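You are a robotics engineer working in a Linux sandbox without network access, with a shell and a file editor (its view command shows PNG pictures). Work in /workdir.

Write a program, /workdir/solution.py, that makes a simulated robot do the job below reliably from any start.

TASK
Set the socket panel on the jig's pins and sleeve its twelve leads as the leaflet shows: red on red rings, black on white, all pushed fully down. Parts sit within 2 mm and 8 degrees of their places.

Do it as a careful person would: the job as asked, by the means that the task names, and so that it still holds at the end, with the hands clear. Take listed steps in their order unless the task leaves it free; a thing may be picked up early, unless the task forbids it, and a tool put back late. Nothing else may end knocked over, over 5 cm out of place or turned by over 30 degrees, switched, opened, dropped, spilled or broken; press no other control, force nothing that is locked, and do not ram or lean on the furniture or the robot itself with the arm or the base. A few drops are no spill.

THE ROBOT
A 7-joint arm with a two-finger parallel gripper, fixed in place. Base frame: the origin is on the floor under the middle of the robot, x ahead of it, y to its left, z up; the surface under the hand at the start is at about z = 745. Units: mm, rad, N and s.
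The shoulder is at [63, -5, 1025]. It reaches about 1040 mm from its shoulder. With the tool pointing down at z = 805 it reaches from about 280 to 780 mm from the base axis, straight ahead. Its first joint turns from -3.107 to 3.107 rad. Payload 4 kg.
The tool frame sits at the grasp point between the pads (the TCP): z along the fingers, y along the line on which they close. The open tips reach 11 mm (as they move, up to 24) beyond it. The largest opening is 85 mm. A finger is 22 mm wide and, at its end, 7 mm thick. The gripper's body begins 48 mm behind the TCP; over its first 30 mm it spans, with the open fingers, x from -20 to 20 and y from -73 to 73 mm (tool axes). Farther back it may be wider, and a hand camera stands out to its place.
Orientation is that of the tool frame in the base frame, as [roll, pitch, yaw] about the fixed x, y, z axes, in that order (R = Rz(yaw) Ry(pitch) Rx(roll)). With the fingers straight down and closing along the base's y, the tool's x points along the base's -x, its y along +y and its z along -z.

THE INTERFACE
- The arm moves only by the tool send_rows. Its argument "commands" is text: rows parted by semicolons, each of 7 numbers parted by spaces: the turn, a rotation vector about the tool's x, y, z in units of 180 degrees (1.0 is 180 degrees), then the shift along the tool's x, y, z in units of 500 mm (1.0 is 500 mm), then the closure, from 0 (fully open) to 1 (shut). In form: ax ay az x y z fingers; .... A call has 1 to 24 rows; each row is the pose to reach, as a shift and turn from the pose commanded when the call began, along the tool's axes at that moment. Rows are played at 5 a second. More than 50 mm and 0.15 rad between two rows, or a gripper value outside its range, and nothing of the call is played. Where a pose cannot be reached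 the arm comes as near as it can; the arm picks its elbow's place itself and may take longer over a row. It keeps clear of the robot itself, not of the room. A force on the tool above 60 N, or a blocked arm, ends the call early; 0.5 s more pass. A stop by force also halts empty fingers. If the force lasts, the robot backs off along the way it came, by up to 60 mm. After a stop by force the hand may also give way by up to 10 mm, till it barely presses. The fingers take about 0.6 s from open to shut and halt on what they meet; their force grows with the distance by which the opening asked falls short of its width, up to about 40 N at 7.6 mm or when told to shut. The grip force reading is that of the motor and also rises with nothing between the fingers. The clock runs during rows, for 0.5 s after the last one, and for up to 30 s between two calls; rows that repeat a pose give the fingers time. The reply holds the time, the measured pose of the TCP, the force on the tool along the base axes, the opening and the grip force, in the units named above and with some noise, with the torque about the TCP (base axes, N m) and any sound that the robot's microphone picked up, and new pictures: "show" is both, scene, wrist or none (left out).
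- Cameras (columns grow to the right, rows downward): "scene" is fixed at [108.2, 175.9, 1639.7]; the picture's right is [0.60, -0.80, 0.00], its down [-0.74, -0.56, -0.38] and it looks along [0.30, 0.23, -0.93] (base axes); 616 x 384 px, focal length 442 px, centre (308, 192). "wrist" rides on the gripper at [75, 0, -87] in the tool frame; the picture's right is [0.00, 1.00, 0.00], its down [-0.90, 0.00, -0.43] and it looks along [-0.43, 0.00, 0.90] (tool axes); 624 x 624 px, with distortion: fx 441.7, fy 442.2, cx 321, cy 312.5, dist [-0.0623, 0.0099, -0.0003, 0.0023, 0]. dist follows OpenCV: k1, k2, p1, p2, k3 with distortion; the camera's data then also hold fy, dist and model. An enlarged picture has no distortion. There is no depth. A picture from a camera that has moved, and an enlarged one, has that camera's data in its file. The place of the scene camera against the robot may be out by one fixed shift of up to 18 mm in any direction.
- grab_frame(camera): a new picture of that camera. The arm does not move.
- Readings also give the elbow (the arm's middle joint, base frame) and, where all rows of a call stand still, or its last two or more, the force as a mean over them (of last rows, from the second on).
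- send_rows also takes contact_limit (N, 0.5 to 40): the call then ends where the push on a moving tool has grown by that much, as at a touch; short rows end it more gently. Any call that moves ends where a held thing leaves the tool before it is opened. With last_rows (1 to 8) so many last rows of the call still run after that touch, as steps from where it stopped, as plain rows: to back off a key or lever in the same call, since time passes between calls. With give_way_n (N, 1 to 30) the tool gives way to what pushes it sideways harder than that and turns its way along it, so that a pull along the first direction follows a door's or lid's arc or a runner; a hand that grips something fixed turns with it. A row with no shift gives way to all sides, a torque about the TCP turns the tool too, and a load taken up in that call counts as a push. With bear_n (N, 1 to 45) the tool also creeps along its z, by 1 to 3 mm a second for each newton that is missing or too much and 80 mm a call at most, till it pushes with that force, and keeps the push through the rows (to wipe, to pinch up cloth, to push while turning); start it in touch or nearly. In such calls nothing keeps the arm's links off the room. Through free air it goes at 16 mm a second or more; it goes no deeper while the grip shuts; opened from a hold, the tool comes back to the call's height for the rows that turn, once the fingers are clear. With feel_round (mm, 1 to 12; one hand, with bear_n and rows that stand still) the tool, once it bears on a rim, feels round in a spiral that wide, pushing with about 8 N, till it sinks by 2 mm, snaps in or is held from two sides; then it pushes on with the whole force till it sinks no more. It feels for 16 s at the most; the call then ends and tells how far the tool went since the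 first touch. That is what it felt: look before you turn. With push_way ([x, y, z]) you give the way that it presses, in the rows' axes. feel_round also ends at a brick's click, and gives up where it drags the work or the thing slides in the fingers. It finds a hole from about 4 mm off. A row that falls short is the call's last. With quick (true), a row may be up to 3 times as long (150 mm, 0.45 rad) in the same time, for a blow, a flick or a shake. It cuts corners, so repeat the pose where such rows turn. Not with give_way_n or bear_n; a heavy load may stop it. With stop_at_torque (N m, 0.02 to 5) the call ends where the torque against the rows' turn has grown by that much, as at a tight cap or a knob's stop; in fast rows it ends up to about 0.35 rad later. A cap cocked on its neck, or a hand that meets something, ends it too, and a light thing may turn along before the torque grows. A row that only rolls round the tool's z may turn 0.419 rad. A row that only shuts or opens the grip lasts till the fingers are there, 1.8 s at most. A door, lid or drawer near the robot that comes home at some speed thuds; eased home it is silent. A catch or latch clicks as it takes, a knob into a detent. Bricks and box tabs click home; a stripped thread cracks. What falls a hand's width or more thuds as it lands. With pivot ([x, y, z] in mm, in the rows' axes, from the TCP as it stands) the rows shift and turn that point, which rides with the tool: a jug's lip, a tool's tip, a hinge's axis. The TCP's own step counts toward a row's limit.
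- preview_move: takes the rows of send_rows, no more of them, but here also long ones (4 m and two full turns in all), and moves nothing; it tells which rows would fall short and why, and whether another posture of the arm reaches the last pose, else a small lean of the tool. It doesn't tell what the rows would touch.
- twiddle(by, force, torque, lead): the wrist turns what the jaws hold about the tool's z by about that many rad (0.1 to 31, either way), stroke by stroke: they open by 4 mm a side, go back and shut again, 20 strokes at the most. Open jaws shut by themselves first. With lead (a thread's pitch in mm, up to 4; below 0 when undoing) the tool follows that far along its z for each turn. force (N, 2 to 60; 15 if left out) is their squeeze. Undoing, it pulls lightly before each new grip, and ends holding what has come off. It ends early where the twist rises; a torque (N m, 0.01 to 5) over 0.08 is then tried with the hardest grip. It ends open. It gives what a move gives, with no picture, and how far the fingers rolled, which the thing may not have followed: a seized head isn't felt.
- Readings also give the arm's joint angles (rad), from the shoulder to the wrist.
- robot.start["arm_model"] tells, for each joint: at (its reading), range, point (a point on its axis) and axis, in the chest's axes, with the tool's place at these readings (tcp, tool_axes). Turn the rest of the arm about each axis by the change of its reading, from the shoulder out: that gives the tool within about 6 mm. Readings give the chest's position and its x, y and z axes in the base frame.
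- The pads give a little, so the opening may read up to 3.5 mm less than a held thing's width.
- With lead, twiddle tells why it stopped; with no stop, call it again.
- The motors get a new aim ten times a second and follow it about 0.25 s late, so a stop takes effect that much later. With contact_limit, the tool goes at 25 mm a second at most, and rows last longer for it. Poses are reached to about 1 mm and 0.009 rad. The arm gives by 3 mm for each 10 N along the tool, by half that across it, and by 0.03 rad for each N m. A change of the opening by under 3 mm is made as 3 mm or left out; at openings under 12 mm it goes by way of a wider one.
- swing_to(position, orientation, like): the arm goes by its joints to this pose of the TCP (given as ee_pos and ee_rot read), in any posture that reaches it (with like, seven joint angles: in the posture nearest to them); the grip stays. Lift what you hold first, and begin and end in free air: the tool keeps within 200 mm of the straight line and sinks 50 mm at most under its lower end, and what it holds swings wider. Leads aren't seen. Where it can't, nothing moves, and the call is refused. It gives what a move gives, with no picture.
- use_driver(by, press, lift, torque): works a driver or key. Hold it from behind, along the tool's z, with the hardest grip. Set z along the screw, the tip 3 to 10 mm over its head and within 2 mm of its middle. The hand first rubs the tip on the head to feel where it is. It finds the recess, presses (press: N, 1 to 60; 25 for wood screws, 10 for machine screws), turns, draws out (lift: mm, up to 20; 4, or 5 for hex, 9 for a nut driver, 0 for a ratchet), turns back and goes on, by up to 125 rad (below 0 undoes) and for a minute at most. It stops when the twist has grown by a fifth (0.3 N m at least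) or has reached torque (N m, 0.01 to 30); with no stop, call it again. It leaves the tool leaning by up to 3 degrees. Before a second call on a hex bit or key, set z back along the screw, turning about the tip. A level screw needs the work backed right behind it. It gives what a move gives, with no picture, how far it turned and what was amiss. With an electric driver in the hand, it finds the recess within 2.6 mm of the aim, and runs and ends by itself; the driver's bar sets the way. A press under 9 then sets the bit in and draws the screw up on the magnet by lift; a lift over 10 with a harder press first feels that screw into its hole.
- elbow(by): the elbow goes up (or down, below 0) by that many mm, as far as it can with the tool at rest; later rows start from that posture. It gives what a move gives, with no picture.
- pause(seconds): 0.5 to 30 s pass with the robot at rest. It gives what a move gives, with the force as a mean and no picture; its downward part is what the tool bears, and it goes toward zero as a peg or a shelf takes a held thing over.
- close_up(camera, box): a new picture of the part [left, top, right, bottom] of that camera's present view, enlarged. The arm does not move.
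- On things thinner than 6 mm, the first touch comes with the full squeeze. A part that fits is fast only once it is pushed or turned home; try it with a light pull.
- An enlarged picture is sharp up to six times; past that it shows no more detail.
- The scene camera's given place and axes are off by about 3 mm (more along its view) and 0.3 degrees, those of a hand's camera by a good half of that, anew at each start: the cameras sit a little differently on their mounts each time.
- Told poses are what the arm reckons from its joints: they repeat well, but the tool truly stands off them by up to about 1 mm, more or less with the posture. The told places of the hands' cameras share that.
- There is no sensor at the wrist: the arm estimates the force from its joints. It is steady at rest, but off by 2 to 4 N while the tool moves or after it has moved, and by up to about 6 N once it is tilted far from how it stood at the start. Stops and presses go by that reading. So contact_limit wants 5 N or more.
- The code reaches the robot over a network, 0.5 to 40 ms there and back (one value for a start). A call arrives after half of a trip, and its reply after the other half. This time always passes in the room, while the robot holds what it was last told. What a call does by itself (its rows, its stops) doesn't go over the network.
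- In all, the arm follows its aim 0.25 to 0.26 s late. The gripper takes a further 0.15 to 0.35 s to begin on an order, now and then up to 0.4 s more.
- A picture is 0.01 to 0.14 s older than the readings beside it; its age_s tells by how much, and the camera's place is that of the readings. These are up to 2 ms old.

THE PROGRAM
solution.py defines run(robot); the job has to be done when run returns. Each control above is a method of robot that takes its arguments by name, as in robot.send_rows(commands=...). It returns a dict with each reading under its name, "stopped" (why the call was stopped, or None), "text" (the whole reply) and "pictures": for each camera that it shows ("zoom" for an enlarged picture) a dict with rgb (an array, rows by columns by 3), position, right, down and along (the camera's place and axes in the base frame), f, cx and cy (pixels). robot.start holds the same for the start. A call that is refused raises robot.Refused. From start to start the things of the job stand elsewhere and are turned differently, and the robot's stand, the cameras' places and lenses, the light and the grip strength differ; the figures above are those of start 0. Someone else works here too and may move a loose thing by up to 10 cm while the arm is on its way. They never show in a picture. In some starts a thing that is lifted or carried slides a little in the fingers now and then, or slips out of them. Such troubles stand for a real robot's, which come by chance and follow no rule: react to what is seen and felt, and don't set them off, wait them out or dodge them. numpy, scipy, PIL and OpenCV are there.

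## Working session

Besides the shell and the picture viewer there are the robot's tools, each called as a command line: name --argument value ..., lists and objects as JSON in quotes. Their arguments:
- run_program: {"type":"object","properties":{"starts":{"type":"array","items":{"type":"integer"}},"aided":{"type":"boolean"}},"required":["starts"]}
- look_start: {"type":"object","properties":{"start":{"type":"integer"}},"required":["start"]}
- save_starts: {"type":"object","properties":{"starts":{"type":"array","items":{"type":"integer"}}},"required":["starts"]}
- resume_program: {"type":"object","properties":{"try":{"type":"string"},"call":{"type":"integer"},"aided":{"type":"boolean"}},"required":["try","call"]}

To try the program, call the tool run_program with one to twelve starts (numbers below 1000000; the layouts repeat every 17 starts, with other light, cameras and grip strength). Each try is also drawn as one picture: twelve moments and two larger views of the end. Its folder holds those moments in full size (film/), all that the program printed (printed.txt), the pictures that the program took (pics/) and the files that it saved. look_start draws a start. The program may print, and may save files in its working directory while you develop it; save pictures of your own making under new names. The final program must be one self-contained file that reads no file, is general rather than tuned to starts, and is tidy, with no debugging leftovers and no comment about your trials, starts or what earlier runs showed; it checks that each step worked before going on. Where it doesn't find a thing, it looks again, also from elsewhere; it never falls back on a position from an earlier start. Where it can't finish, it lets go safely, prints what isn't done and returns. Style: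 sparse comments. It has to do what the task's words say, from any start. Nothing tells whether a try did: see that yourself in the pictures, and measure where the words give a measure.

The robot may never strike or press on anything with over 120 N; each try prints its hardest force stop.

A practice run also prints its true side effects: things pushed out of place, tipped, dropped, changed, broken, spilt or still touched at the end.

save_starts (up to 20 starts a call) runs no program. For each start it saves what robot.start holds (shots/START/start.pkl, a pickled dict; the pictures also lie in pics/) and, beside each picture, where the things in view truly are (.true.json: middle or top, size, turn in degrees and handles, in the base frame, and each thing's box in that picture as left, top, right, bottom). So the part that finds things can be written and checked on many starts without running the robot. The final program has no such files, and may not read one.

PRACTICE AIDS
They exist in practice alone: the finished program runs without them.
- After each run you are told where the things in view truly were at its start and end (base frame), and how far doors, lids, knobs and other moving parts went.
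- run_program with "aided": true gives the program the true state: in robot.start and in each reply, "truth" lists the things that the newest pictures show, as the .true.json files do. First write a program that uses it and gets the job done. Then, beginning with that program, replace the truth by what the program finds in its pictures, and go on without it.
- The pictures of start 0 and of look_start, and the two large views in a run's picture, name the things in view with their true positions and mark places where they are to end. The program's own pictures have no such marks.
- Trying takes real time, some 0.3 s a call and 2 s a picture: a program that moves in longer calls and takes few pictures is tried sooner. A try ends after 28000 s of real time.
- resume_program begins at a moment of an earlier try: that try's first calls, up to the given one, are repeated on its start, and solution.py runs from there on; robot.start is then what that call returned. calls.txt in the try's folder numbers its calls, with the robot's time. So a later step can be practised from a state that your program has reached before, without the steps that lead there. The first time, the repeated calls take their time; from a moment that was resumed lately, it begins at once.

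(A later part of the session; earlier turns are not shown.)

```bash
cd /workdir && cat src/a_head.py src/g_plan.py
```

```text
"""Sets the socket panel on the jig's pins and sleeves its twelve leads.

Lengths are in mm. A place is [x, y, z, heading, tilt]. For the hand, heading is the way its x axis
points and tilt leans the fingers towards it; for a thing, they are those of its long axis, and a
sixth number may give its roll about that axis.
"""
import contextlib
import copy
import functools
import itertools

import cv2
import numpy as np
from scipy.spatial.transform import Rotation

rad = np.radians
UP = np.array([0, 0, 1.0, 0, 0])

TABLE = 745.0
JIG_SIZE, JIG_BASE, JIG_TOP, PIN_TOP = (226, 82), TABLE + 12, TABLE + 25, TABLE + 33
BLOCK_SIZE, BLOCK_X, RIB_SIZE = (18, 50), 87, (144, 4)
PINS = np.array([[-84.5, -12, 0], [84.5, -12, 0]])
PLATES, PLATE_TOP = (((87, 89), 2), ((151, 89), 4)), TABLE + 10
PANEL_SIZE, PANEL_HEIGHT, BOARD = (180, 50), 11.75, 2.7
LEADS = np.array([[x, y, 0.0] for y in (-13, 13) for x in range(-65, 66, 26)])
LEAD_HEIGHT, RING, SOCKET_SIZE = 23.25, 6.25, (16, 11)
SLEEVE_LENGTH, SLEEVE_RADIUS, RESTING = 20.0, 3.5, 21.1
SLEEVES = {'red': 4, 'black': 8}
LEAFLET_WIDTH, LEAFLET_DEPTH, LEAFLET_HEIGHT, LEAFLET_LEAN = 420, 193, 265, rad(26)
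CLUTTER_TOP, HIGH = TABLE + 130, TABLE + 355
OPEN = 85.0
MAST_AZIMUTH = 1.85


class Trouble(Exception):
    """A step did not work."""


def wrap(angle):
    return (angle + np.pi) % (2 * np.pi) - np.pi


def unit(v):
    return v / np.linalg.norm(v, axis=-1, keepdims=True)


def direction(heading):
    return np.array([np.cos(heading), np.sin(heading), 0.0])


def axes(place):
    c, s, ct, st = np.cos(place[3]), np.sin(place[3]), np.cos(place[4]), np.sin(place[4])
    turn = np.array([[c * ct, -s, -c * st], [s * ct, c, -s * st], [st, 0, ct]])
    return turn if len(place) == 5 else turn @ Rotation.from_rotvec([place[5], 0, 0]).as_matrix()


def tool_axes(place):
    return axes(place) * [1, -1, -1]


def to_world(place, points):
    return np.asarray(points, float) @ axes(place).T + place[:3]


def to_local(place, points):
    return (np.asarray(points, float) - place[:3]) @ axes(place)


def tool_point(place, points):
    return np.asarray(points, float) @ tool_axes(place).T + place[:3]


def hand_at(point, held, heading, tilt):
    """The hand's place that puts the tool point `held` at `point`."""
    place = np.array([0, 0, 0, heading, tilt], float)
    place[:3] = point - tool_point(place, held)
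    return place


def corners(size, centre=(0, 0), z=0.0):
    return np.array([[centre[0] + i * size[0] / 2, centre[1] + j * size[1] / 2, z]
                     for i, j in ((-1, -1), (1, -1), (1, 1), (-1, 1))])


def apart(a, b):
    return float(np.hypot(a[0] - b[0], a[1] - b[1]))


def fingertip(opening):
    """How far the fingertips reach beyond the TCP."""
    return np.sqrt(57.15 ** 2 - (opening / 2 - 6) ** 2) - 33.05


# ---------------------------------------------------------------- planning

PICK_TILT, MOUNT_TILT, PICK_LEAD = rad(-30), rad(60), 6.5
HOVER, SHOVE_OPENING, SWEEP_OPENING = 60.0, 71, 64.5
TIP = np.array([0, 0, fingertip(0)])
HELD = TIP + [11 - 7.3, 0, 0]
MOUTH = HELD + SLEEVE_LENGTH / 2 * np.array([-np.cos(PICK_TILT), 0, -np.sin(PICK_TILT)])
PRESS_POINT = TIP + [12.3, 0, 0]
TIGHT, SNUG, ROOMY = 0.6, 1.2, 3.5


class Grasp:
    """A way to take a thing: the hand's turn and tilt, and where its lowest point goes beside the thing's middle."""

    def __init__(self, turn, tilt, ahead, aside, width, spare, depth, worth=0.0):
        self.turn, self.tilt, self.ahead, self.aside, self.depth, self.worth = turn, tilt, ahead, aside, depth, worth
        self.width, self.opening, self.margin = round(width), round(width + spare, 1), spare / 2 - abs(aside)
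        self.ready = (tilt, ahead, width) == (PICK_TILT, PICK_LEAD, 2 * SLEEVE_RADIUS)

    def hand(self, place):
        heading = place[3] + self.turn
        point = place[:3] + self.ahead * direction(heading) + self.aside * direction(heading + np.pi / 2)
        low = [-11 * np.sign(self.tilt), 0, fingertip(self.width)]
        return hand_at(point - [0, 0, self.depth], low, heading, self.tilt)


def sleeve_grasps():
    """Across the sleeve, by its ends, or askew; only the first kind holds it ready for a lead."""
    askew = (15, -15, 78, -78, 30, -30, 66, -66, 45, -45, 55, -55)
    ways = [(0, PICK_TILT, PICK_LEAD, 2.0)]
    ways += [(0, rad(tilt), ahead, 0) for tilt, ahead in ((0, 0), (0, 7), (0, -7), (0, 12), (0, -12), (30, -2), (-30, 2))]
    ways += [(90, rad(tilt), ahead, 0) for tilt, ahead in ((0, 0), (0, 4), (0, -4), (25, -2), (-25, 2), (40, -1), (0, 7), (0, -7))]
    ways += [(0, 0, ahead, -0.3) for ahead in (16, -16)] + [(90, 0, ahead, -0.6) for ahead in (9, -9)]
    ways += [(turn, 0, ahead, -0.6) for turn in askew for ahead in (0, 4.5, -4.5)]
    ways += [(turn, rad(tilt), ahead, -0.8) for tilt, ahead in ((25, -2), (-25, 2), (40, -0.5), (52, 1))
             for turn in (0, 90, *askew[:8])]
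    ways += [(turn, rad(8), ahead, -0.8) for ahead in (-7, -3, 1) for turn in (0, 90, *askew)] + [(90, rad(8), -18, -1)]
    for (turn, tilt, ahead, worth), (spare, aside), flip in itertools.product(
            ways, ((9, 0), (5.5, 0), (5.5, 1.3), (5.5, -1.3), (5.5, 2), (5.5, -2)), (0, np.pi)):
        width = SLEEVE_LENGTH * abs(np.sin(rad(turn))) + 2 * SLEEVE_RADIUS * np.cos(rad(turn))
        yield Grasp(rad(turn) + flip, tilt, ahead, aside, width, spare, SLEEVE_RADIUS - 0.5, worth)


def upright_grasps():
    for ahead, turn, spare in itertools.product((0, 6, -6), range(0, 360, 15), (9, 5.5)):
        yield Grasp(rad(turn), 0, ahead, 0, 2 * SLEEVE_RADIUS, spare, SLEEVE_LENGTH / 2 - 0.5)


def panel_grasps(panel):
    sag = PANEL_SIZE[1] / 2 * abs(np.sin(panel[5]))
    for share, tilt, ahead, depth, spare, turn in itertools.product(
            (1, 0.7, 0.4) if sag else (1,), (0, rad(15), rad(-15)), (0, 13, -13, 26, -26, 39, -39, 52, -52),
            (5.5, 3.5), (14, 6), (0, np.pi)):
        depth += share * sag + 8 * abs(tilt) - ahead * np.cos(turn) * np.sin(panel[4])
        yield Grasp(turn, tilt, ahead - 11 * np.sign(tilt), 0, PANEL_SIZE[1], spare, depth)


def panel_load(panel, grasp):
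    """The held panel's lower outline in the tool's axes."""
    hand, outline = grasp.hand(panel), corners(PANEL_SIZE, z=-PANEL_HEIGHT)
    points = np.linspace(outline, np.roll(outline, 1, axis=0), 12).reshape(-1, 3)
    return (to_world(panel, points) - hand[:3]) @ tool_axes(hand)


def hand_gap(world, columns, place, opening, load=()):
    """How much room the hand has, apart from the fingertips."""
    points = tool_point(place, np.vstack([hand_points(opening), *load]))
    return min(gap(columns, points), points[:, 2].min() - TABLE, world.tall_gap(points) - 8)


def usable(arm, world, columns, place, opening, lift=HOVER):
    return (hand_gap(world, columns, place, opening) > 4 and world.tall_gap(tool_point(place, finger_points(opening, opening, 6))) > 2
            and min(arm.posture(place)[1], arm.posture(place + UP * lift)[1]) > 0.1)


def plan_grasp(arm, world, thing, place, grasps, failed=()):
    """The first of the grasps with room to spare, else the one with the most."""
    def rank(grasp):
        if grasp.margin < TIGHT:
            return -np.inf
        repeats = sum((grasp.turn, grasp.tilt, grasp.ahead) == (other.turn, other.tilt, other.ahead) for other in failed if other)
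        return min(grasp.margin, 2 * SNUG) + min(grasp.worth, 4 * (grasp.margin - SNUG)) - 1.5 * repeats
    columns = world.columns(without=thing)
    tall = columns[columns[:, 5] > place[2] + 15]
    best, best_rank, fits = None, -np.inf, {}
    for grasp in grasps:
        way = grasp.turn, grasp.tilt, grasp.ahead
        if rank(grasp) > best_rank and fits.get(way, True):
            hand = grasp.hand(place)
            higher = columns[columns[:, 5] > place[2] - grasp.depth]
            grasp.margin = min(grasp.margin, gap(higher, tool_point(hand, finger_points(grasp.opening, grasp.width)), 5))
            if rank(grasp) > best_rank:  # the thing may turn, and the fingers then shut on what stands between them
                grasp.margin = min(grasp.margin, gap(tall, tool_point(hand, finger_points(grasp.opening, 0)), 5))
            if rank(grasp) > best_rank:
                fits[way] = usable(arm, world, columns, hand, grasp.opening)
                if fits[way]:
                    best, best_rank = grasp, rank(grasp)
    return best


def free_places(arm, world, grasp, near, z):
    """Places on the bare table where the hand can put a thing down, the handiest first."""
    columns, home = world.columns(), to_world(world.jig, [0, -90, 0])
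    spots = Grid(world.jig, 400, 20).points(TABLE + 1).reshape(-1, 3)
    for spot in sorted(spots, key=lambda spot: apart(spot, near) + 2 * apart(spot, home)):
        if world.on_table(spot, 60) and gap(columns, spot[None], 50) > 36 and world.tall_gap(spot[None]) > 50:
            for turn in (0, 0.8, -0.8, 1.6, -1.6, 2.4, -2.4, 3.1):
                place = np.r_[spot[:2], z, near[3] + turn, 0]
                if usable(arm, world, columns, grasp.hand(place), grasp.opening):
                    yield place


def plan_sleeve_spot(arm, world, grasp, near):
    """A place to lay a held sleeve, from which it can be taken ready for a lead."""
    for place in free_places(arm, world, grasp, near, TABLE + SLEEVE_RADIUS):
        if plan_grasp(arm, world, None, place, [other for other in sleeve_grasps() if other.ready and other.margin > ROOMY]):
            return place
    raise Trouble('there is no free place to lay a sleeve')


def plan_panel_spot(arm, world, grasp, near):
    columns = world.columns()
    under = np.array([[x, y, -PANEL_HEIGHT] for x in range(-90, 91, 10) for y in range(-40, 41, 10) if abs(x) < 30 or abs(y) < 35])
    for place in free_places(arm, world, grasp, near, TABLE + PANEL_HEIGHT):
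        points = to_world(place, under)
        if gap(columns, points) > 8 and world.tall_gap(points) > 20 and all(world.on_table(point, 25) for point in points):
            return place
    raise Trouble('there is no free place to set the panel down')


def plan_roll(arm, world, sleeve):
    """Where shut fingertips bear on a wedged sleeve, and the shift of theirs that rolls it out the farthest."""
    columns = world.columns(without=sleeve)
    place, tip = sleeve.place, np.array([0, 0, fingertip(0)])
    top = place[:3] + [0, 0, SLEEVE_RADIUS]
    walls, higher = columns[columns[:, 5] > place[2]], columns[columns[:, 5] > top[2] + 0.5]
    options = []
    for way in (direction(place[3] + np.pi / 2), direction(place[3] - np.pi / 2)):
        openness = []
        for distance in range(16):
            points = centre_line(place, 3) + distance * way
            gaps = [gap(walls, point[None]) for point in points]
            if world.floor(points[1], -3) != world.floor(place) or (distance and min(gaps) < min(least, 4) - 0.3):
                break
            least = min(gaps) if not distance else least
            openness.append(np.mean(gaps))
        for turn, ahead, aside in itertools.product(np.arange(12) * np.pi / 6, np.arange(-9, 9.1, 1.5), (0, 3, -3, 6, -6)):
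            hand = hand_at(top + ahead * way + aside * direction(place[3]), tip, place[3] + turn, 0)
            under = top - np.arange(-1, 17)[:, None, None] * way + [[2], [-2]] * direction(place[3])
            covered = (np.abs(to_local(hand, under)[..., :2]) < (11, 7)).all(axis=(1, 2))
            distance = min(np.argmin(np.r_[covered, False]) - 2, len(openness) - 1)
            if distance > 0:
                options.append((openness[distance] - openness[0] - 0.1 * abs(aside), hand, np.r_[2 * distance * way, 0, 0]))
    for gain, hand, shift in sorted(options, key=lambda option: -option[0]):
        if (gain > 0.3 and all(gap(higher, tool_point(hand + k * shift - UP * 0.3, finger_points(0, 0)), 5) > 0.9 for k in (0, 0.5, 1))
                and usable(arm, world, columns, hand, 0) and usable(arm, world, columns, hand + shift, 0)):
            return hand, shift
    return None


def plan_sweeps(arm, world, sleeve):
    """Where one finger stands behind a sleeve that lies between the leads, and its shift that pushes it out."""
    columns, fingers = world.columns(without=sleeve), finger_points(SWEEP_OPENING, SWEEP_OPENING)
    higher, fingers = columns[columns[:, 5] > sleeve.place[2]], fingers[fingers[:, 2] > fingertip(SWEEP_OPENING) - 8]
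    plans = []
    for heading, end in zip(world.panel[3] + np.arange(4) * np.pi / 2, (79, 20, 79, 20)):
        way, across = direction(heading), direction(heading + np.pi / 2)
        rear = min(to_world(sleeve.place, [[-10, 0, -1.5], [10, 0, -1.5]]), key=lambda point: point @ way)
        slant = abs(direction(sleeve.place[3]) @ across)
        distance = end + 2 - (sleeve.place[:3] - world.panel[:3]) @ way
        options = []
        for aside, side, turn in itertools.product(np.arange(-6, 6.1, 1), (1, -1), (0, np.pi)):
            point = rear - (13 + SLEEVE_RADIUS * slant) * way + (aside + side * (SWEEP_OPENING / 2 + 3.5)) * across
            hand = hand_at(point, [0, 0, fingertip(SWEEP_OPENING)], heading + turn, 0)
            room = min(gap(higher, tool_point(hand, fingers) + step * way, 2.5) for step in np.linspace(0, distance, 12))
            if distance > 4 and room > 1 and usable(arm, world, columns, hand, SWEEP_OPENING):
                options.append((room - 0.3 * abs(aside) - 6 * slant - 0.02 * distance, hand, np.r_[distance * way, 0, 0]))
        plans += sorted(options, key=lambda option: -option[0])[:1]
    return [plan[1:] for plan in sorted(plans, key=lambda plan: -plan[0])]


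def plan_shove(arm, world):
    """Where the parted fingers stand beside a row of leads, and their shift that slides the panel into the open."""
    panel, columns = world.panel, world.columns(without=world.panel)
    outline = to_world(panel, rectangle(PANEL_SIZE, z=-PANEL_HEIGHT)[:, 0])
    options = []
    for side, turn in itertools.product((1, -1), (np.pi / 2, -np.pi / 2)):
        hand = hand_at(to_world(panel, [0, -28 * side, 8]), [0, 0, fingertip(SHOVE_OPENING)], panel[3] + turn, 0)
        shift = np.r_[33 * side * direction(panel[3] + np.pi / 2), 0, 0]
        room = min(gap(columns[columns[:, 4] > 20], outline + shift[:3], 60), world.tall_gap(outline + shift[:3]))
        if (room > 0 and gap(columns, tool_point(hand, finger_points(SHOVE_OPENING, SHOVE_OPENING))) > 1
                and all(usable(arm, world, columns, place, SHOVE_OPENING) for place in (hand, hand + shift))):
            options.append((room, hand, shift))
    if not options:
        raise Trouble('the panel cannot be got at')
    return max(options, key=lambda option: option[0])[1:]


def plan_righting(arm, world, panel):
    """The way of the shut fingertips that rolls a toppled panel, by a long edge, back towards its sockets."""
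    edges, place = [], panel
    while place[5] > rad(75):
        edges.append(to_world(place, [0, PANEL_SIZE[1] / 2, 0]))
        pivot, turn = lowest_point(place), Rotation.from_rotvec(-0.1 * direction(panel[3]))
        place = np.r_[pivot + turn.apply(place[:3] - pivot), place[3:5], place[5] - 0.1]
    ahead, columns = direction(panel[3] + np.pi / 2), world.columns()
    tips = np.array([edges[0] - 8 * ahead, *edges]) - 11 * ahead - [0, 0, 5]
    paths = [[hand_at(tip, TIP, panel[3] + turn, 0) for tip in tips] for turn in (np.pi / 2, -np.pi / 2)]
    return [path for path in paths if usable(arm, world, columns, path[0], 0) and usable(arm, world, columns, path[-1], 0)]


def routes(arm, world, goal, load):
    """Ways to a place that keep the hand and its load clear, the lowest and shortest first.

    The hand turns far only while it is upright, since the wrist may else flip over.
    """
    def room(place):
        return hand_gap(world, columns, place, arm.opening, [finger_points(arm.opening, arm.opening, 6), *load])
    columns, start, goal = world.columns(), arm.aim, arm.unwrapped(goal)
    least = min(12, room(start) - 1, room(goal) - 1)
    azimuth = min((arm.azimuth(start) + arm.azimuth(goal)) / 2, MAST_AZIMUTH - 0.5)
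    upright = abs(goal[3] - start[3]) > 0.5 and np.abs([start[4], goal[4]]).max() > 0.1
    for rise, radius in sorted(itertools.product((0, 30, 70, 130, 220), (0, 560, 440)), key=lambda way: way[0] + 80 * bool(way[1])):
        z = min(start[2], goal[2]) + rise
        first, last = (np.r_[place[:2], max(z, place[2]), place[3:]] for place in (start, goal)) if rise else (start, goal)
        if radius:
            middle = [np.r_[arm.shoulder[:2] + radius * direction(azimuth)[:2], max(z, TABLE + 110)]] * 2
        else:
            middle = [first[:3] + share * (last - first)[:3] for share in (0.25, 0.75)]
        turning = [np.r_[middle[0], start[3], 0], np.r_[middle[1], goal[3], 0]] if upright or radius else []
        stops = [start, first, *turning, last, goal]
        path = [place for a, b in zip(stops, stops[1:]) if np.abs(b - a).max() > 1e-6 for place in line(a, b)] or [goal]
        if all(room(place) > least and arm.posture(place)[1] > 0 for place in path[:-1]):
            yield path


def plan_looks(arm, world, point, height, leans):
    """Places from which the camera is aimed at a point, those with the first lean and easy joints first."""
    columns, options = world.columns(), []
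    for (rank, lean), higher, turn in itertools.product(enumerate(leans), (0, 50), (0, 0.7, -0.7, 1.4, -1.4)):
        heading = arm.azimuth(point) + turn
        eye = point[:3] + (height + higher) * ([0, 0, 1] - np.tan(lean) * direction(heading))
        place = hand_at(eye, arm.lens.centre, heading, rad(25) + lean)
        room = arm.posture(place)[1]
        if room > 0.15:
            options.append((rank + higher / 100 + 0.1 * abs(turn) - min(room, 0.5), place))
    places = (place for _, place in sorted(options, key=lambda option: option[0]))
    return list(itertools.islice((place for place in places if hand_gap(world, columns, place, OPEN) > 12), 6))


def free_depth(columns, hand):
    """How far the hand can bring a sleeve down a lead before the fingers come near another."""
    return next((depth for depth in (8, 7, 6, 5, 4) if gap(columns, tool_point(hand - UP * depth, finger_points(12, 7))) > 0.9), 0)


def plan_mount(arm, world, lead):
    """Places from which the held sleeve and the lead are both seen, headed so that the sleeve can go on deep."""
    columns, tip = world.columns(), lead + [0, 0, LEAD_HEIGHT]
    options = []
    for heading in world.panel[3] + rad(np.arange(0, 360, 7.5)):
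        aside = direction(heading + np.pi / 2)
        shift = 13 * aside * np.sign(aside @ (world.panel[:3] - lead)) - 45 * direction(heading) + [0, 0, 12]
        hand, waiting = (hand_at(point, MOUTH, heading, MOUNT_TILT) for point in (tip, tip + shift))
        room = min(arm.posture(hand)[1], arm.posture(waiting)[1], 0.5)
        depth = free_depth(columns, hand) if room > 0.1 else 0
        if depth:
            options.append((room + 0.04 * depth - 0.01 * abs(arm.unwrapped(hand)[3] - arm.aim[3]), hand - UP * depth, waiting))
    chosen = []
    for _, hand, waiting in sorted(options, key=lambda option: -option[0]):
        if (len(chosen) < 4 and all(abs(wrap(hand[3] - other[3])) > 0.3 for other in chosen)
                and usable(arm, world, columns, hand, 12, 20) and usable(arm, world, columns, waiting, 12, 20)):
            chosen.append(waiting)
    return chosen
```

```bash
cd /workdir && sed -n 1,330p src/h_job.py
```

```text
# ---------------------------------------------------------------- the job

SEARCH_SPOTS = ((-45, 0), (45, 0), (0, -140), (-180, -80), (180, -80), (-180, 70), (180, 70), (0, 90),
                (-340, -100), (340, -100), (-340, 80), (340, 80), (-150, -230), (150, -230))


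class Job:
    def __init__(self, robot):
        self.robot, self.arm, self.world = robot, Arm(robot), World()
        self.seated, self.colours, self.pressed, self.held = False, None, set(), None

    # ------------------------------------------------------------ moving and looking

    def go(self, *goals, load=()):
        """Moves to the first of the goals that the arm can reach from here, and returns it."""
        arm = self.arm
        arm.mend_aim()
        for _ in range(3):
            for goal in goals:
                for path in itertools.islice(routes(arm, self.world, goal, load), 5):
                    if arm.can_follow(path):
                        arm.play(path + path[-1:] * 2)
                        return goal
            arm.unfold() if arm.folded() else arm.raise_elbow()
        raise Trouble('there is no way for the arm')

    def look_down(self, point, height, leans=(0, 0.25, 0.5)):
        """A picture of a point from about so high above it."""
        self.go(*plan_looks(self.arm, self.world, point, height, leans))
        self.arm.grip(OPEN)
        return self.arm.look()

    def find_bench(self):
        arm = self.arm
        scene = View(self.robot.start['pictures']['scene'])
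        ahead = arm.azimuth(scene.at_height(scene.centre + scene.axes[2], TABLE))
        for radius, turn in itertools.product((500, 400), (0, 0.45, -0.45, -0.9, -1.35)):
            azimuth = min(ahead + turn, MAST_AZIMUTH - 0.4)
            if arm.folded():
                arm.unfold()
            arm.move(np.r_[arm.shoulder[:2] + radius * direction(azimuth)[:2], HIGH, azimuth, rad(20)])
            arm.raise_elbow()
            self.world.jig = find_jig([arm.look()])
            if self.world.jig is not None:
                return
        raise Trouble('the jig was not found')

    def survey(self, shift=(0, 0)):
        """Looks over the whole work place from high up."""
        arm, world = self.arm, self.world
        side = np.sign(to_local(world.jig, arm.position)[0]) or 1
        views = []
        for x in (260 * side, 0, -260 * side):
            point = to_world(world.jig, [x + shift[0], shift[1] - 70, 0])
            goal = np.r_[point[:2], TABLE + 335, arm.azimuth(point), rad(20)]
            arm.move(goal) if world.grid is None else self.go(goal)
            arm.grip(OPEN)
            views.append(arm.look())
        self.refit_jig(views, 5)
        if world.grid is None:
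            world.leaflet, world.plates = find_leaflet(views), find_plates(views, world.jig)
        if not self.seated:
            world.panel = find_panel(views, world.jig, 450, TABLE + PANEL_HEIGHT + 4)
        if world.grid is None:
            world.map_clutter(views)
        world.sleeves = find_sleeves(views, world)

    def refit_jig(self, views, reach):
        place, share = fit(views, JIG_OUTLINE, 'white', np.r_[self.world.jig[:2], JIG_TOP, self.world.jig[3], 0],
                           [reach, reach, 0, 0.03, 0], (reach, 2, 1, 0.6))
        in_sight = np.mean([view.sees(to_world(place, JIG_OUTLINE[:, 0])).mean() for view in views])
        if not self.seated and share > 0.6 and in_sight > 0.3:
            self.world.jig = place
            return True
        return False

    def inspect(self, point):
        """Takes a close look from above, or aslant at a standing sleeve, and renews what is known round a point."""
        world = self.world
        aslant = any(sleeve.upright and apart(sleeve.place, point) < 10 for sleeve in world.sleeves)
        view = self.look_down(np.r_[point[:2], TABLE], 230, (0.35, 0.5) if aslant else (0, 0.25, 0.5))
        self.refit_jig([view], 4)
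        if self.seated and apart(point, world.panel) < 100:
            with contextlib.suppress(Trouble):
                self.refit_panel(view)
        for i, (place, size, count) in enumerate(world.plates):
            if view.sees(to_world(place, corners(size))).sum() >= 3:
                place, share = fit([view], rectangle(size), 'white', place, [3, 3, 0, 0.02, 0], (4, 2, 1))
                if share > 0.6:
                    world.plates[i] = place, size, count
        world.sleeves = [sleeve for sleeve in world.sleeves
                         if apart(sleeve.place, point) > 110 or not view.sees(centre_line(sleeve.place)).all()]
        for sleeve in world.sleeves:
            sleeve.inspected = False
        for sleeve in find_sleeves([view], world):
            if all(apart(sleeve.place, other.place) > 6 for other in world.sleeves):
                sleeve.inspected = apart(sleeve.place, point) < 70
                world.sleeves.append(sleeve)

    # ------------------------------------------------------------ loose sleeves

    def sight(self, sleeve):
        """Measures a sleeve from where the hand is; returns whether it is still as it was thought to lie."""
        view = self.arm.zoom(sleeve.place[:3], 55)
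        place, _ = fit([view], sleeve_outline, sleeve.colour, sleeve.place, [4, 4, 0, 0.2, 0], (6, 3.5, 2))
        place, share = fit([view], sleeve_outline, sleeve.colour, place, [1, 1, 0, 0.1, 0], (1.5, 0.8, 0.5))
        if share < 0.45 or not shows_sleeve([view], place, sleeve.colour):
            return None
        return place

    def take_sleeve(self, sleeve, grasp):
        arm = self.arm
        self.go(grasp.hand(sleeve.place) + UP * HOVER)
        arm.grip(grasp.opening)
        place = self.sight(sleeve)
        if place is None or apart(place, sleeve.place) > (3 if sleeve.inspected else 6):
            return False
        reach = fingertip(grasp.width) - fingertip(grasp.opening)
        height, touched = arm.lower(grasp.hand(place), TIP, (24, 16), (8, 3, -7))
        if not touched or height + reach > 1.5:
            arm.rise(HOVER - height)
            return False
        arm.rise(0.6 + reach)
        arm.grip(0)
        if not 5 < arm.width < 23:
            arm.grip(grasp.opening)
            arm.rise(HOVER)
            return False
        self.held = sleeve, grasp
        self.world.sleeves.remove(sleeve)
        arm.rise(HOVER)
        if arm.width < 5:
            raise Trouble('a sleeve slipped out of the fingers')
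        return True

    def lay_down(self):
        arm, world = self.arm, self.world
        sleeve, grasp = self.held
        if sleeve.upright:
            grasp = Grasp(0, rad(45), 0, 0, 2 * SLEEVE_RADIUS, 9, SLEEVE_RADIUS - 0.5)
        elif arm.width < 9 and abs(np.sin(grasp.turn)) > 0.1:
            grasp = Grasp(0, grasp.tilt, grasp.ahead, 0, 2 * SLEEVE_RADIUS, 9, grasp.depth)
        place = plan_sleeve_spot(arm, world, grasp, sleeve.place)
        self.go(grasp.hand(place) + UP * 40)
        arm.lower(grasp.hand(place), TIP, (7,), (-7,))
        arm.rise(0.5)
        self.let_go(round(arm.width) + 9)
        world.sleeves.append(Sleeve(sleeve.colour, place))
        arm.rise(HOVER)

    def let_go(self, opening):
        self.held = None
        self.arm.grip(opening)

    def roll_out(self, sleeve, hand, shift):
        arm = self.arm
        self.go(hand + UP * HOVER)
        arm.grip(0)
        place = self.sight(sleeve)
        if place is not None and apart(place, sleeve.place) < 3:
            hand[:2] += place[:2] - sleeve.place[:2]
            height, touched = arm.lower(hand, TIP, (17, 10), (4, -7))
            if touched and abs(height) < 2.5:
                arm.rise(-2)
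                arm.move(arm.aim + shift, 1.5)
            arm.rise(HOVER, 6)
        self.inspect(sleeve.place + shift / 2)

    def sweep_out(self, sleeve, hand, shift):
        self.go(hand + UP * 40)
        self.arm.grip(SWEEP_OPENING)
        place = self.sight(sleeve)
        if place is not None and apart(place, sleeve.place) < 3:
            hand[:2] += place[:2] - sleeve.place[:2]
            self.shove(hand, shift, (30, 24))
        self.inspect(sleeve.place + shift / 2)

    def shove(self, hand, shift, heights):
        """Comes down beside a thing and slides it along, unless it jams."""
        arm = self.arm
        if not arm.lower(hand, TIP, heights, (0,))[1]:
            arm.play(line(arm.aim, arm.aim + shift, 2.5), contact_limit=8)
            arm.move(arm.aim - 4 * unit(shift))
        arm.rise(HOVER, 10)

    def choose(self, sleeves, keep):
        """The sleeve that is best to take next, and the grasp for it if there is one."""
        world, plans = self.world, []
        for sleeve in sorted(sleeves, key=lambda sleeve: len(world.tries(sleeve))):
            grasps = upright_grasps() if sleeve.upright else sleeve_grasps()
            grasp = plan_grasp(self.arm, world, sleeve, sleeve.place, grasps, world.tries(sleeve))
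            worth = -1 if grasp is None else min(grasp.margin, ROOMY) + 3 * (keep and grasp.ready)
            plans.append((worth - len(world.tries(sleeve)), sleeve, grasp))
            if plans[-1][0] >= ROOMY + 3 * keep:
                break
        return max(plans, key=lambda plan: plan[0])[1:]

    def handle(self, sleeves, keep):
        """One step towards having one of the sleeves in the hand; returns whether it is there and ready."""
        arm, world = self.arm, self.world
        sleeve, grasp = self.choose(sleeves, keep)
        world.failures.append((sleeve.place, None))
        if (grasp is None or grasp.margin < ROOMY) and not sleeve.inspected:
            self.inspect(sleeve.place)
            same = [other for other in world.sleeves if other.colour == sleeve.colour and apart(other.place, sleeve.place) < 8]
            if not same:
                return False
            sleeve, grasp = self.choose(same, keep)
        wedged = (grasp is None or grasp.margin < SNUG) and not sleeve.upright
        on_panel = self.seated and sleeve.place[2] > world.panel[2] and world.floor(sleeve.place, 5) == world.panel[2]
        if on_panel:  # working between the leads may loosen their sleeves
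            self.pressed.clear()
        sweeps = wedged and on_panel and plan_sweeps(arm, world, sleeve)
        roll = wedged and not sweeps and plan_roll(arm, world, sleeve)
        if sweeps:
            self.sweep_out(sleeve, *sweeps[(len(world.tries(sleeve)) - 1) % len(sweeps)])
        elif roll:
            self.roll_out(sleeve, *roll)
        elif grasp is None:
            sleeve.inspected = False
        else:
            world.failures[-1] = sleeve.place, grasp
            if not self.take_sleeve(sleeve, grasp):
                self.inspect(sleeve.place)
                return False
            world.failures = [failure for failure in world.failures if apart(failure[0], sleeve.place) > 12]
            if keep and grasp.ready and arm.width < 9:
                return True
            self.lay_down()
        return False

    def fetch(self, colour):
        for _ in range(30):
            sleeves = [sleeve for sleeve in self.world.sleeves if sleeve.colour == colour]
            if not sleeves:
                self.search(colour)
            elif self.handle(sleeves, True):
                return
        raise Trouble(f'no {colour} sleeve could be taken')

    def search(self, colour):
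        """Looks again for a sleeve: from high up, then from close by, spot after spot."""
        world = self.world
        self.survey()
        spots = list(to_world(world.jig, [[x, y, 0] for x, y in SEARCH_SPOTS]))
        for _ in range(3 * len(spots)):
            seen = [sleeve for sleeve in world.sleeves if sleeve.colour == colour]
            if any(sleeve.inspected for sleeve in seen):
                return
            if seen:
                self.inspect(seen[0].place)
            elif spots:
                with contextlib.suppress(Trouble):
                    self.inspect(spots.pop(0))
        raise Trouble(f'no {colour} sleeve was found')

    def clear_jig(self):
        world, checked = self.world, False
        for _ in range(40):
            left = [sleeve for sleeve in world.sleeves if sleeve.place[2] > JIG_BASE and len(world.tries(sleeve)) < 8 and
                    (np.abs(to_local(world.jig, sleeve.place[:3])[:2]) < np.divide(JIG_SIZE, 2) + 4).all()]
            if left:
                self.handle(left, False)
            elif checked:
                return
            else:
                self.inspect(world.jig)
            checked = not left
        raise Trouble('the jig could not be cleared')

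    # ------------------------------------------------------------ the panel

    def sight_panel(self, guess):
        view = self.arm.look()
        place, _ = fit([view], RINGS_OUTLINE, 'ring', np.r_[guess, 0][:6], [5, 5, 4, 0.06, 0.06, 0.08], (6, 3.5, 2))
        place, share = fit([view], RINGS_OUTLINE, 'ring', place, [1, 1, 1.5, 0.02, 0.03, 0.04], (1.5, 0.8, 0.5))
        if share < 0.55 or turned_to_dark([view], place, 'black', 1) is not place:
            return None
        return place

    def search_panel(self):
        """Looks from close by for a panel that the survey missed or saw askew."""
        world = self.world
        spots = [world.panel] * (world.panel is not None) + [to_world(world.jig, [x, y, 0]) for x, y in ((0, 0), *SEARCH_SPOTS[2:])]
        for _ in range(len(spots) + 4):
            with contextlib.suppress(Trouble):
                spot = spots.pop(0) if spots else world.jig
                view = self.look_down(np.r_[spot[:2], TABLE], 270)
                world.panel = find_panel([view], spot, 240, JIG_TOP)
                if world.panel is not None:
                    return self.inspect(world.panel)
                for row in spot_sockets(view, spot, 240):
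                    if not world.behind_leaflet(view, row[:3]) and self.right_panel(row):
                        spots.insert(0, row)
                        break
        raise Trouble('the panel was not found')

    def right_panel(self, row):
        """Looks at a row of sockets from both sides and, if it is the toppled panel, tips that back."""
        arm = self.arm
        panel, agreement = fit_toppled([self.look_down(to_world(row, [0, y, 0]), 250) for y in (50, -50)], row)
        paths = plan_righting(arm, self.world, panel) if agreement > 0.55 else []
        if not paths:
            return False
        above = self.go(*(path[0] + UP * HOVER for path in paths))
        path = min(paths, key=lambda path: abs(wrap(path[0][3] - above[3])))
        arm.grip(0)
        if not arm.lower(path[0], TIP, (25,), (0,))[1]:
            arm.play([arm.unwrapped(place) for place in path], contact_limit=12)
        arm.rise(HOVER, 5)
        return True

    def seat_panel(self):
        arm, world = self.arm, self.world
        failed = []
        for _ in range(10):
            if world.panel is None or world.panel[2] > TABLE + PANEL_HEIGHT:
                self.search_panel()
            askew = world.panel[2] > TABLE + PANEL_HEIGHT
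            if not askew:
                self.clear_jig()
            seat = np.r_[world.jig[:2], JIG_TOP + BOARD, world.jig[3], 0]
            if sits_on(world.panel, seat):
                return
            columns = world.columns()
            grasps = [grasp for grasp in panel_grasps(world.panel)
                      if askew or usable(arm, world, columns, grasp.hand(seat), grasp.opening)]
            grasp = plan_grasp(arm, world, world.panel, world.panel, grasps, failed)
            if grasp is None:
```

```bash
cd /workdir && sed -n 330,640p src/h_job.py
```

```text
            if grasp is None:
                self.free_panel()
                continue
            if not askew:
                self.go(grasp.hand(seat) + UP * 35)
                arm.grip(OPEN)
                pins, share = fit([arm.look()], JIG_OUTLINE, 'white', world.jig, [3, 3, 3, 0.02, 0], (4, 2, 1, 0.6))
                if share > 0.3:
                    seat = pins + UP * BOARD
            if not self.take_panel(grasp):
                failed.append(grasp)
            elif askew:
                self.lay_panel()
                self.survey()
            elif self.set_panel(grasp, seat):
                return
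        raise Trouble('the panel could not be seated')

    def free_panel(self):
        """Takes a sleeve out of the fingers' way, or slides the panel away from what it stands against."""
        arm, world = self.arm, self.world
        near = [sleeve for sleeve in world.sleeves if apart(sleeve.place, world.panel) < 90 and len(world.tries(sleeve)) < 3]
        bare = copy.copy(world)
        bare.sleeves = []
        if near and plan_grasp(arm, bare, world.panel, world.panel, panel_grasps(world.panel)):
            return self.handle(near, False)
        self.go(plan_shove(arm, world)[0] + UP * HOVER)
        arm.grip(SHOVE_OPENING)
        place = self.sight_panel(world.panel)
        if place is not None:
            world.panel = levelled(place)
            hand, shift = plan_shove(arm, world)
            self.go(hand + UP * 30)
            self.shove(hand, shift, (22,))
        self.survey()

    def take_panel(self, grasp):
        arm, world = self.arm, self.world
        self.go(grasp.hand(world.panel) + UP * HOVER)
        arm.grip(grasp.opening)
        place = self.sight_panel(world.panel)
        if place is None:
            self.survey()
            return False
        world.panel = place = levelled(place)
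        height, touched = arm.lower(grasp.hand(place), TIP, (30, 16), (0,))
        if not touched or height < grasp.depth - 5.5:
            if touched:
                arm.rise(2.5)
            arm.grip(0)
            if 30 < arm.width < 55:
                self.held, world.panel = (place, grasp), None
                arm.rise(HOVER - 15, 10)
                return True
            arm.grip(grasp.opening)
        arm.rise(HOVER)
        self.inspect(place)
        return False

    def set_panel(self, grasp, seat):
        """Lowers the panel onto the pins, lets go, and returns whether it is then seen to sit on them."""
        arm, world = self.arm, self.world
        self.go(grasp.hand(seat) + UP * 24, load=[panel_load(seat, grasp)])
        place = seat + UP * 24
        for nudge in ((0, 0), (0, 0), (1.2, 0), (-1.2, 0), (0, 1.2), (0, -1.2)):
            place = self.sight_panel(place)
            if place is None or abs(place[5]) > 0.12:
                raise Trouble('the panel is not seen level in the hand')
            point, turn = (place[:3] - arm.position) @ arm.axes, wrap(arm.place[3] - place[3])
            goal = hand_at(to_world(seat, [*nudge, 0]), point, seat[3] + turn, arm.place[4] - place[4] * np.cos(turn))
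            height, touched = arm.lower(goal, point, (20, 14, 10.5), (-6,))
            if touched and 1.5 < height < 7.5:
                arm.feel(arm.aim - UP * (height + 8), 1.0, 12)
            place = self.sight_panel(np.r_[arm.where(point), seat[3:]])
            if place is not None and sits_on(place, seat):
                break
            arm.rise(24 - height, 6)
            place = seat + UP * 24
        else:
            raise Trouble('the panel does not go onto the pins')
        self.let_go(grasp.opening)
        arm.rise(35, 8)
        world.panel = self.sight_panel(seat)
        return world.panel is not None and sits_on(world.panel, seat)

    def lay_panel(self):
        arm = self.arm
        taken, grasp = self.held
        hand = grasp.hand(plan_panel_spot(arm, self.world, grasp, taken))
        self.go(hand + UP * 50, load=[panel_load(taken, grasp)])
        arm.lower(hand, TIP, (35,), (-10,))
        self.let_go(grasp.opening + 8)
        arm.rise(HOVER, 10)

    def read_rings(self):
        """Glare pales a red ring, so each counts by its reddest look from several sides."""
        world = self.world
        rings = circle(np.zeros(3), RING - 1.7, 16)[:, 0]
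        redness = np.full(len(LEADS), -1.0)
        for count, (x, y) in enumerate(((70, -30), (-70, -30), (0, -110), (0, 30), (140, 0), (-140, 0))):
            view = self.look_down(to_world(world.panel, [x, y, 0]), 200)
            place, share = fit([view], RINGS_OUTLINE, 'ring', world.panel[:5], [3, 3, 0, 0.02, 0], (4, 2, 1))
            for i, lead in enumerate(to_world(place, LEADS)):
                if share > 0.5 and view.sees(lead + rings).all():
                    redness[i] = max(redness[i], np.median(view.sample('red', lead + rings)))
            if count and redness.min() > -1 and (redness > 0.17).sum() == SLEEVES['red']:
                return ['red' if value > 0.17 else 'black' for value in redness]
        raise Trouble('the colours of the rings could not be read')

    # ------------------------------------------------------------ sleeving

    def refit_panel(self, view):
        world = self.world
        bare = copy.copy(view)
        bare.free = view.free.copy()
        for lead in world.leads()[list(world.sleeved)]:
            bare.hide(lead + np.arange(2, RESTING, 2)[:, None] * [0, 0, 1], SLEEVE_RADIUS + 1)
        place, _ = fit([bare], RINGS_OUTLINE, 'ring', np.r_[world.panel[:4], 0], [3, 3, 0, 0.003, 0], (4.5, 2.5))
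        place, share = fit([bare], RINGS_OUTLINE, 'ring', place, [1, 1, 1, 0.005, 0], (1.5, 0.8, 0.5))
        if share < 0.4:
            raise Trouble('the rings are not seen where they were')
        world.panel = place

    def sight_lead(self, index):
        """Measures a lead's foot anew by the rings round it, and tells whether it wears its sleeve."""
        view = self.arm.zoom(self.world.leads()[index], 90)
        self.refit_panel(view)
        lead = self.world.leads()[index]
        return lead, stands_at(view, lead, self.colours[index])

    def check_leads(self):
        """Renews which leads wear their sleeves, by a slanting look that tells a sleeve from its ring."""
        world = self.world
        view = self.look_down(world.panel, 170, (0.5, 0.6, 0.4))
        self.refit_panel(view)
        for index, lead in enumerate(world.leads()):
            if view.sees(lead + np.array([[0, 0, 0], [0, 0, RESTING]])).all():
                worn = stands_at(view, lead, self.colours[index])
                world.sleeved = world.sleeved | {index} if worn else world.sleeved - {index}
        self.pressed &= world.sleeved

    def sight_held(self, colour):
        """The lower end of the held sleeve in the tool's axes and the hand's tilt that sets it upright."""
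        arm = self.arm
        view = arm.zoom(arm.where(HELD), 30)
        image = view.maps[colour] - 0.5 * view.rgb[..., 1] / view.level
        fits = [fit([view], sleeve_outline, image, np.r_[arm.where(HELD + [ahead, 0, 0]), arm.place[3], arm.place[4] - PICK_TILT],
                    [0.4, 0.4, 1.5, 0, 0.1], (reach, 1, 0.8, 0.4)) for ahead, reach in ((0.5, 1), (2, 1), (-1, 1), (0, 3))]
        place, share = max(fits, key=lambda result: result[1])
        mouth = (to_world(place, [-SLEEVE_LENGTH / 2, 0, 0]) - arm.position) @ arm.axes
        tilt = arm.place[4] + np.pi / 2 - place[4]
        if share < 0.4 or abs(tilt - MOUNT_TILT) > 0.2 or np.linalg.norm(mouth - MOUTH) > 4.5:
            return None
        return mouth, tilt

    def has_entered(self, lead, colour):
        held = self.sight_held(colour)
        if held is None:
            return False
        mouth = self.arm.where(held[0])
        return apart(mouth, lead) < 2.2 and mouth[2] < lead[2] + LEAD_HEIGHT - 2

    def mount(self, index, colour):
        """Slips the held sleeve over a lead, or lays it down again where that does not work."""
        arm, world = self.arm, self.world
        waiting = self.go(*plan_mount(arm, world, world.leads()[index]))
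        heading = waiting[3]
        for nudge in (0, 1.3, -1.3, 2.5, -2.5):
            held = self.sight_held(colour)
            if held is None:  # once more, against another background
                self.go(waiting + np.r_[25 * direction(heading), 0, 0])
                held = self.sight_held(colour)
                self.go(waiting)
            if held is None:
                break
            (mouth, tilt), (lead, worn) = held, self.sight_lead(index)
            if worn:
                world.sleeved.add(index)
                break
            goal = hand_at(lead + nudge * direction(heading) + [0, 0, LEAD_HEIGHT], mouth, heading, tilt)
            depth = free_depth(world.columns(), goal)
            if not depth:
                break
            height, touched = arm.lower(goal, mouth, (12, 7, 3), (-depth,))
            if height < -3 and (not touched or self.has_entered(lead, colour)):
                self.let_go(12)
                world.sleeved.add(index)
                arm.rise(12 - height, 6)
                arm.move(arm.aim + np.r_[-25 * direction(heading), 0, 0])
                if not self.sight_lead(index)[1]:
                    raise Trouble(f'a {colour} sleeve missed its lead')
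                return
            arm.rise(12 - height, 5)
            self.go(waiting)
        self.lay_down()

    def press(self, index):
        """Pushes a sleeve home with the edge of the shut fingertips on its rim, beside the lead."""
        arm, world = self.arm, self.world
        columns, top = world.columns(), np.array([0, 0, RESTING])
        hands = [hand_at(world.leads()[index] + top, PRESS_POINT, world.panel[3] + rad(turn), 0) for turn in (45, 135, -45, -135)]
        hands = [hand for hand in hands if usable(arm, world, columns, hand, 0, 20)]
        hands.sort(key=lambda hand: abs(arm.unwrapped(hand)[3] - arm.aim[3]))
        heading = self.go(*(hand + UP * 15 for hand in hands))[3]
        arm.grip(0)
        (lead, worn), nudge = self.sight_lead(index), 0.0
        if not worn:
            raise Trouble('a sleeve is gone from its lead')
        for _ in range(6):
            goal = hand_at(lead + top + nudge * direction(heading), PRESS_POINT, heading, 0)
            height, touched = arm.lower(goal, PRESS_POINT, (9, 5), (-9,))
            home = touched and -2.8 < height < 1.3 and self.push(lead[2] + RESTING)
            arm.move(goal + UP * 15, 8)
            if home:
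                self.pressed.add(index)
                return
            nudge += -0.7 if touched and height > 0.8 else 0.6
        raise Trouble('a sleeve does not go home')

    def push(self, rim):
        """Bears down from a touch, harder and harder; returns whether the sleeve snapped home or was home already."""
        arm = self.arm
        while arm.reply['force'][2] < 50 and arm.position[2] - arm.aim[2] < 32:
            arm.play(line(arm.aim, arm.aim - UP * (3 if arm.reply['force'][2] > 35 else 6), 1.5))
            if 'snap' in arm.reply['text']:
                return True
            if arm.where(PRESS_POINT)[2] < rim - 4:
                return False
        return arm.where(PRESS_POINT)[2] < rim - 1.2

    # ------------------------------------------------------------ all of it

    def work(self):
        world = self.world
        if world.jig is None:
            self.find_bench()
        if self.colours:
            self.check_leads()
        self.survey()
        if not self.seated:
            self.seat_panel()
            self.seated = True
        self.colours = self.colours or self.read_rings()
        self.clear_jig()
        self.sleeve_all()
        self.check_leads()
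        if len(self.pressed) < len(LEADS):
            raise Trouble('a sleeve is not seen on its lead')

    def sleeve_all(self):
        world = self.world
        for colour in SLEEVES:
            leads = [i for i in range(len(LEADS)) if self.colours[i] == colour]
            for index in leads:
                for _ in range(4):
                    if index not in world.sleeved:
                        self.fetch(colour)
                        self.mount(index, colour)
                if index not in world.sleeved:
                    raise Trouble(f'a {colour} sleeve could not be put on')
            for index in leads:
                if index not in self.pressed:
                    self.press(index)

    def stand_clear(self):
        """Lifts the hand and puts down what it holds."""
        arm = self.arm
        if self.held and (arm.width < 4 or 'left the tool' in str(arm.reply['stopped'])):
            self.let_go(self.held[1].opening)
        arm.rise(max(0, TABLE + 110 - arm.aim[2]))
        if self.held:
            self.lay_down() if isinstance(self.held[0], Sleeve) else self.lay_panel()

    def withdraw(self):
        self.stand_clear()
        if self.world.grid is not None:
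            self.go(*plan_looks(self.arm, self.world, self.world.jig, 280, (0.25, 0, 0.5)))

    def report(self):
        if not self.seated:
            print('Not done: the panel is not on the pins.')
        if len(self.pressed) < len(LEADS):
            print(f'Not done: {len(LEADS) - len(self.world.sleeved)} leads are bare and '
                  f'{len(self.world.sleeved - self.pressed)} sleeves are not pushed home.')


def run(robot):
    job = Job(robot)
    for _ in range(16):
        try:
            job.stand_clear()
            job.work()
            break
        except (Trouble, robot.Refused) as trouble:
            print(f'Trouble: {trouble}.')
    try:
        job.withdraw()
    except (Trouble, robot.Refused) as trouble:
        print(f'Trouble: {trouble}.')
    job.report()
```

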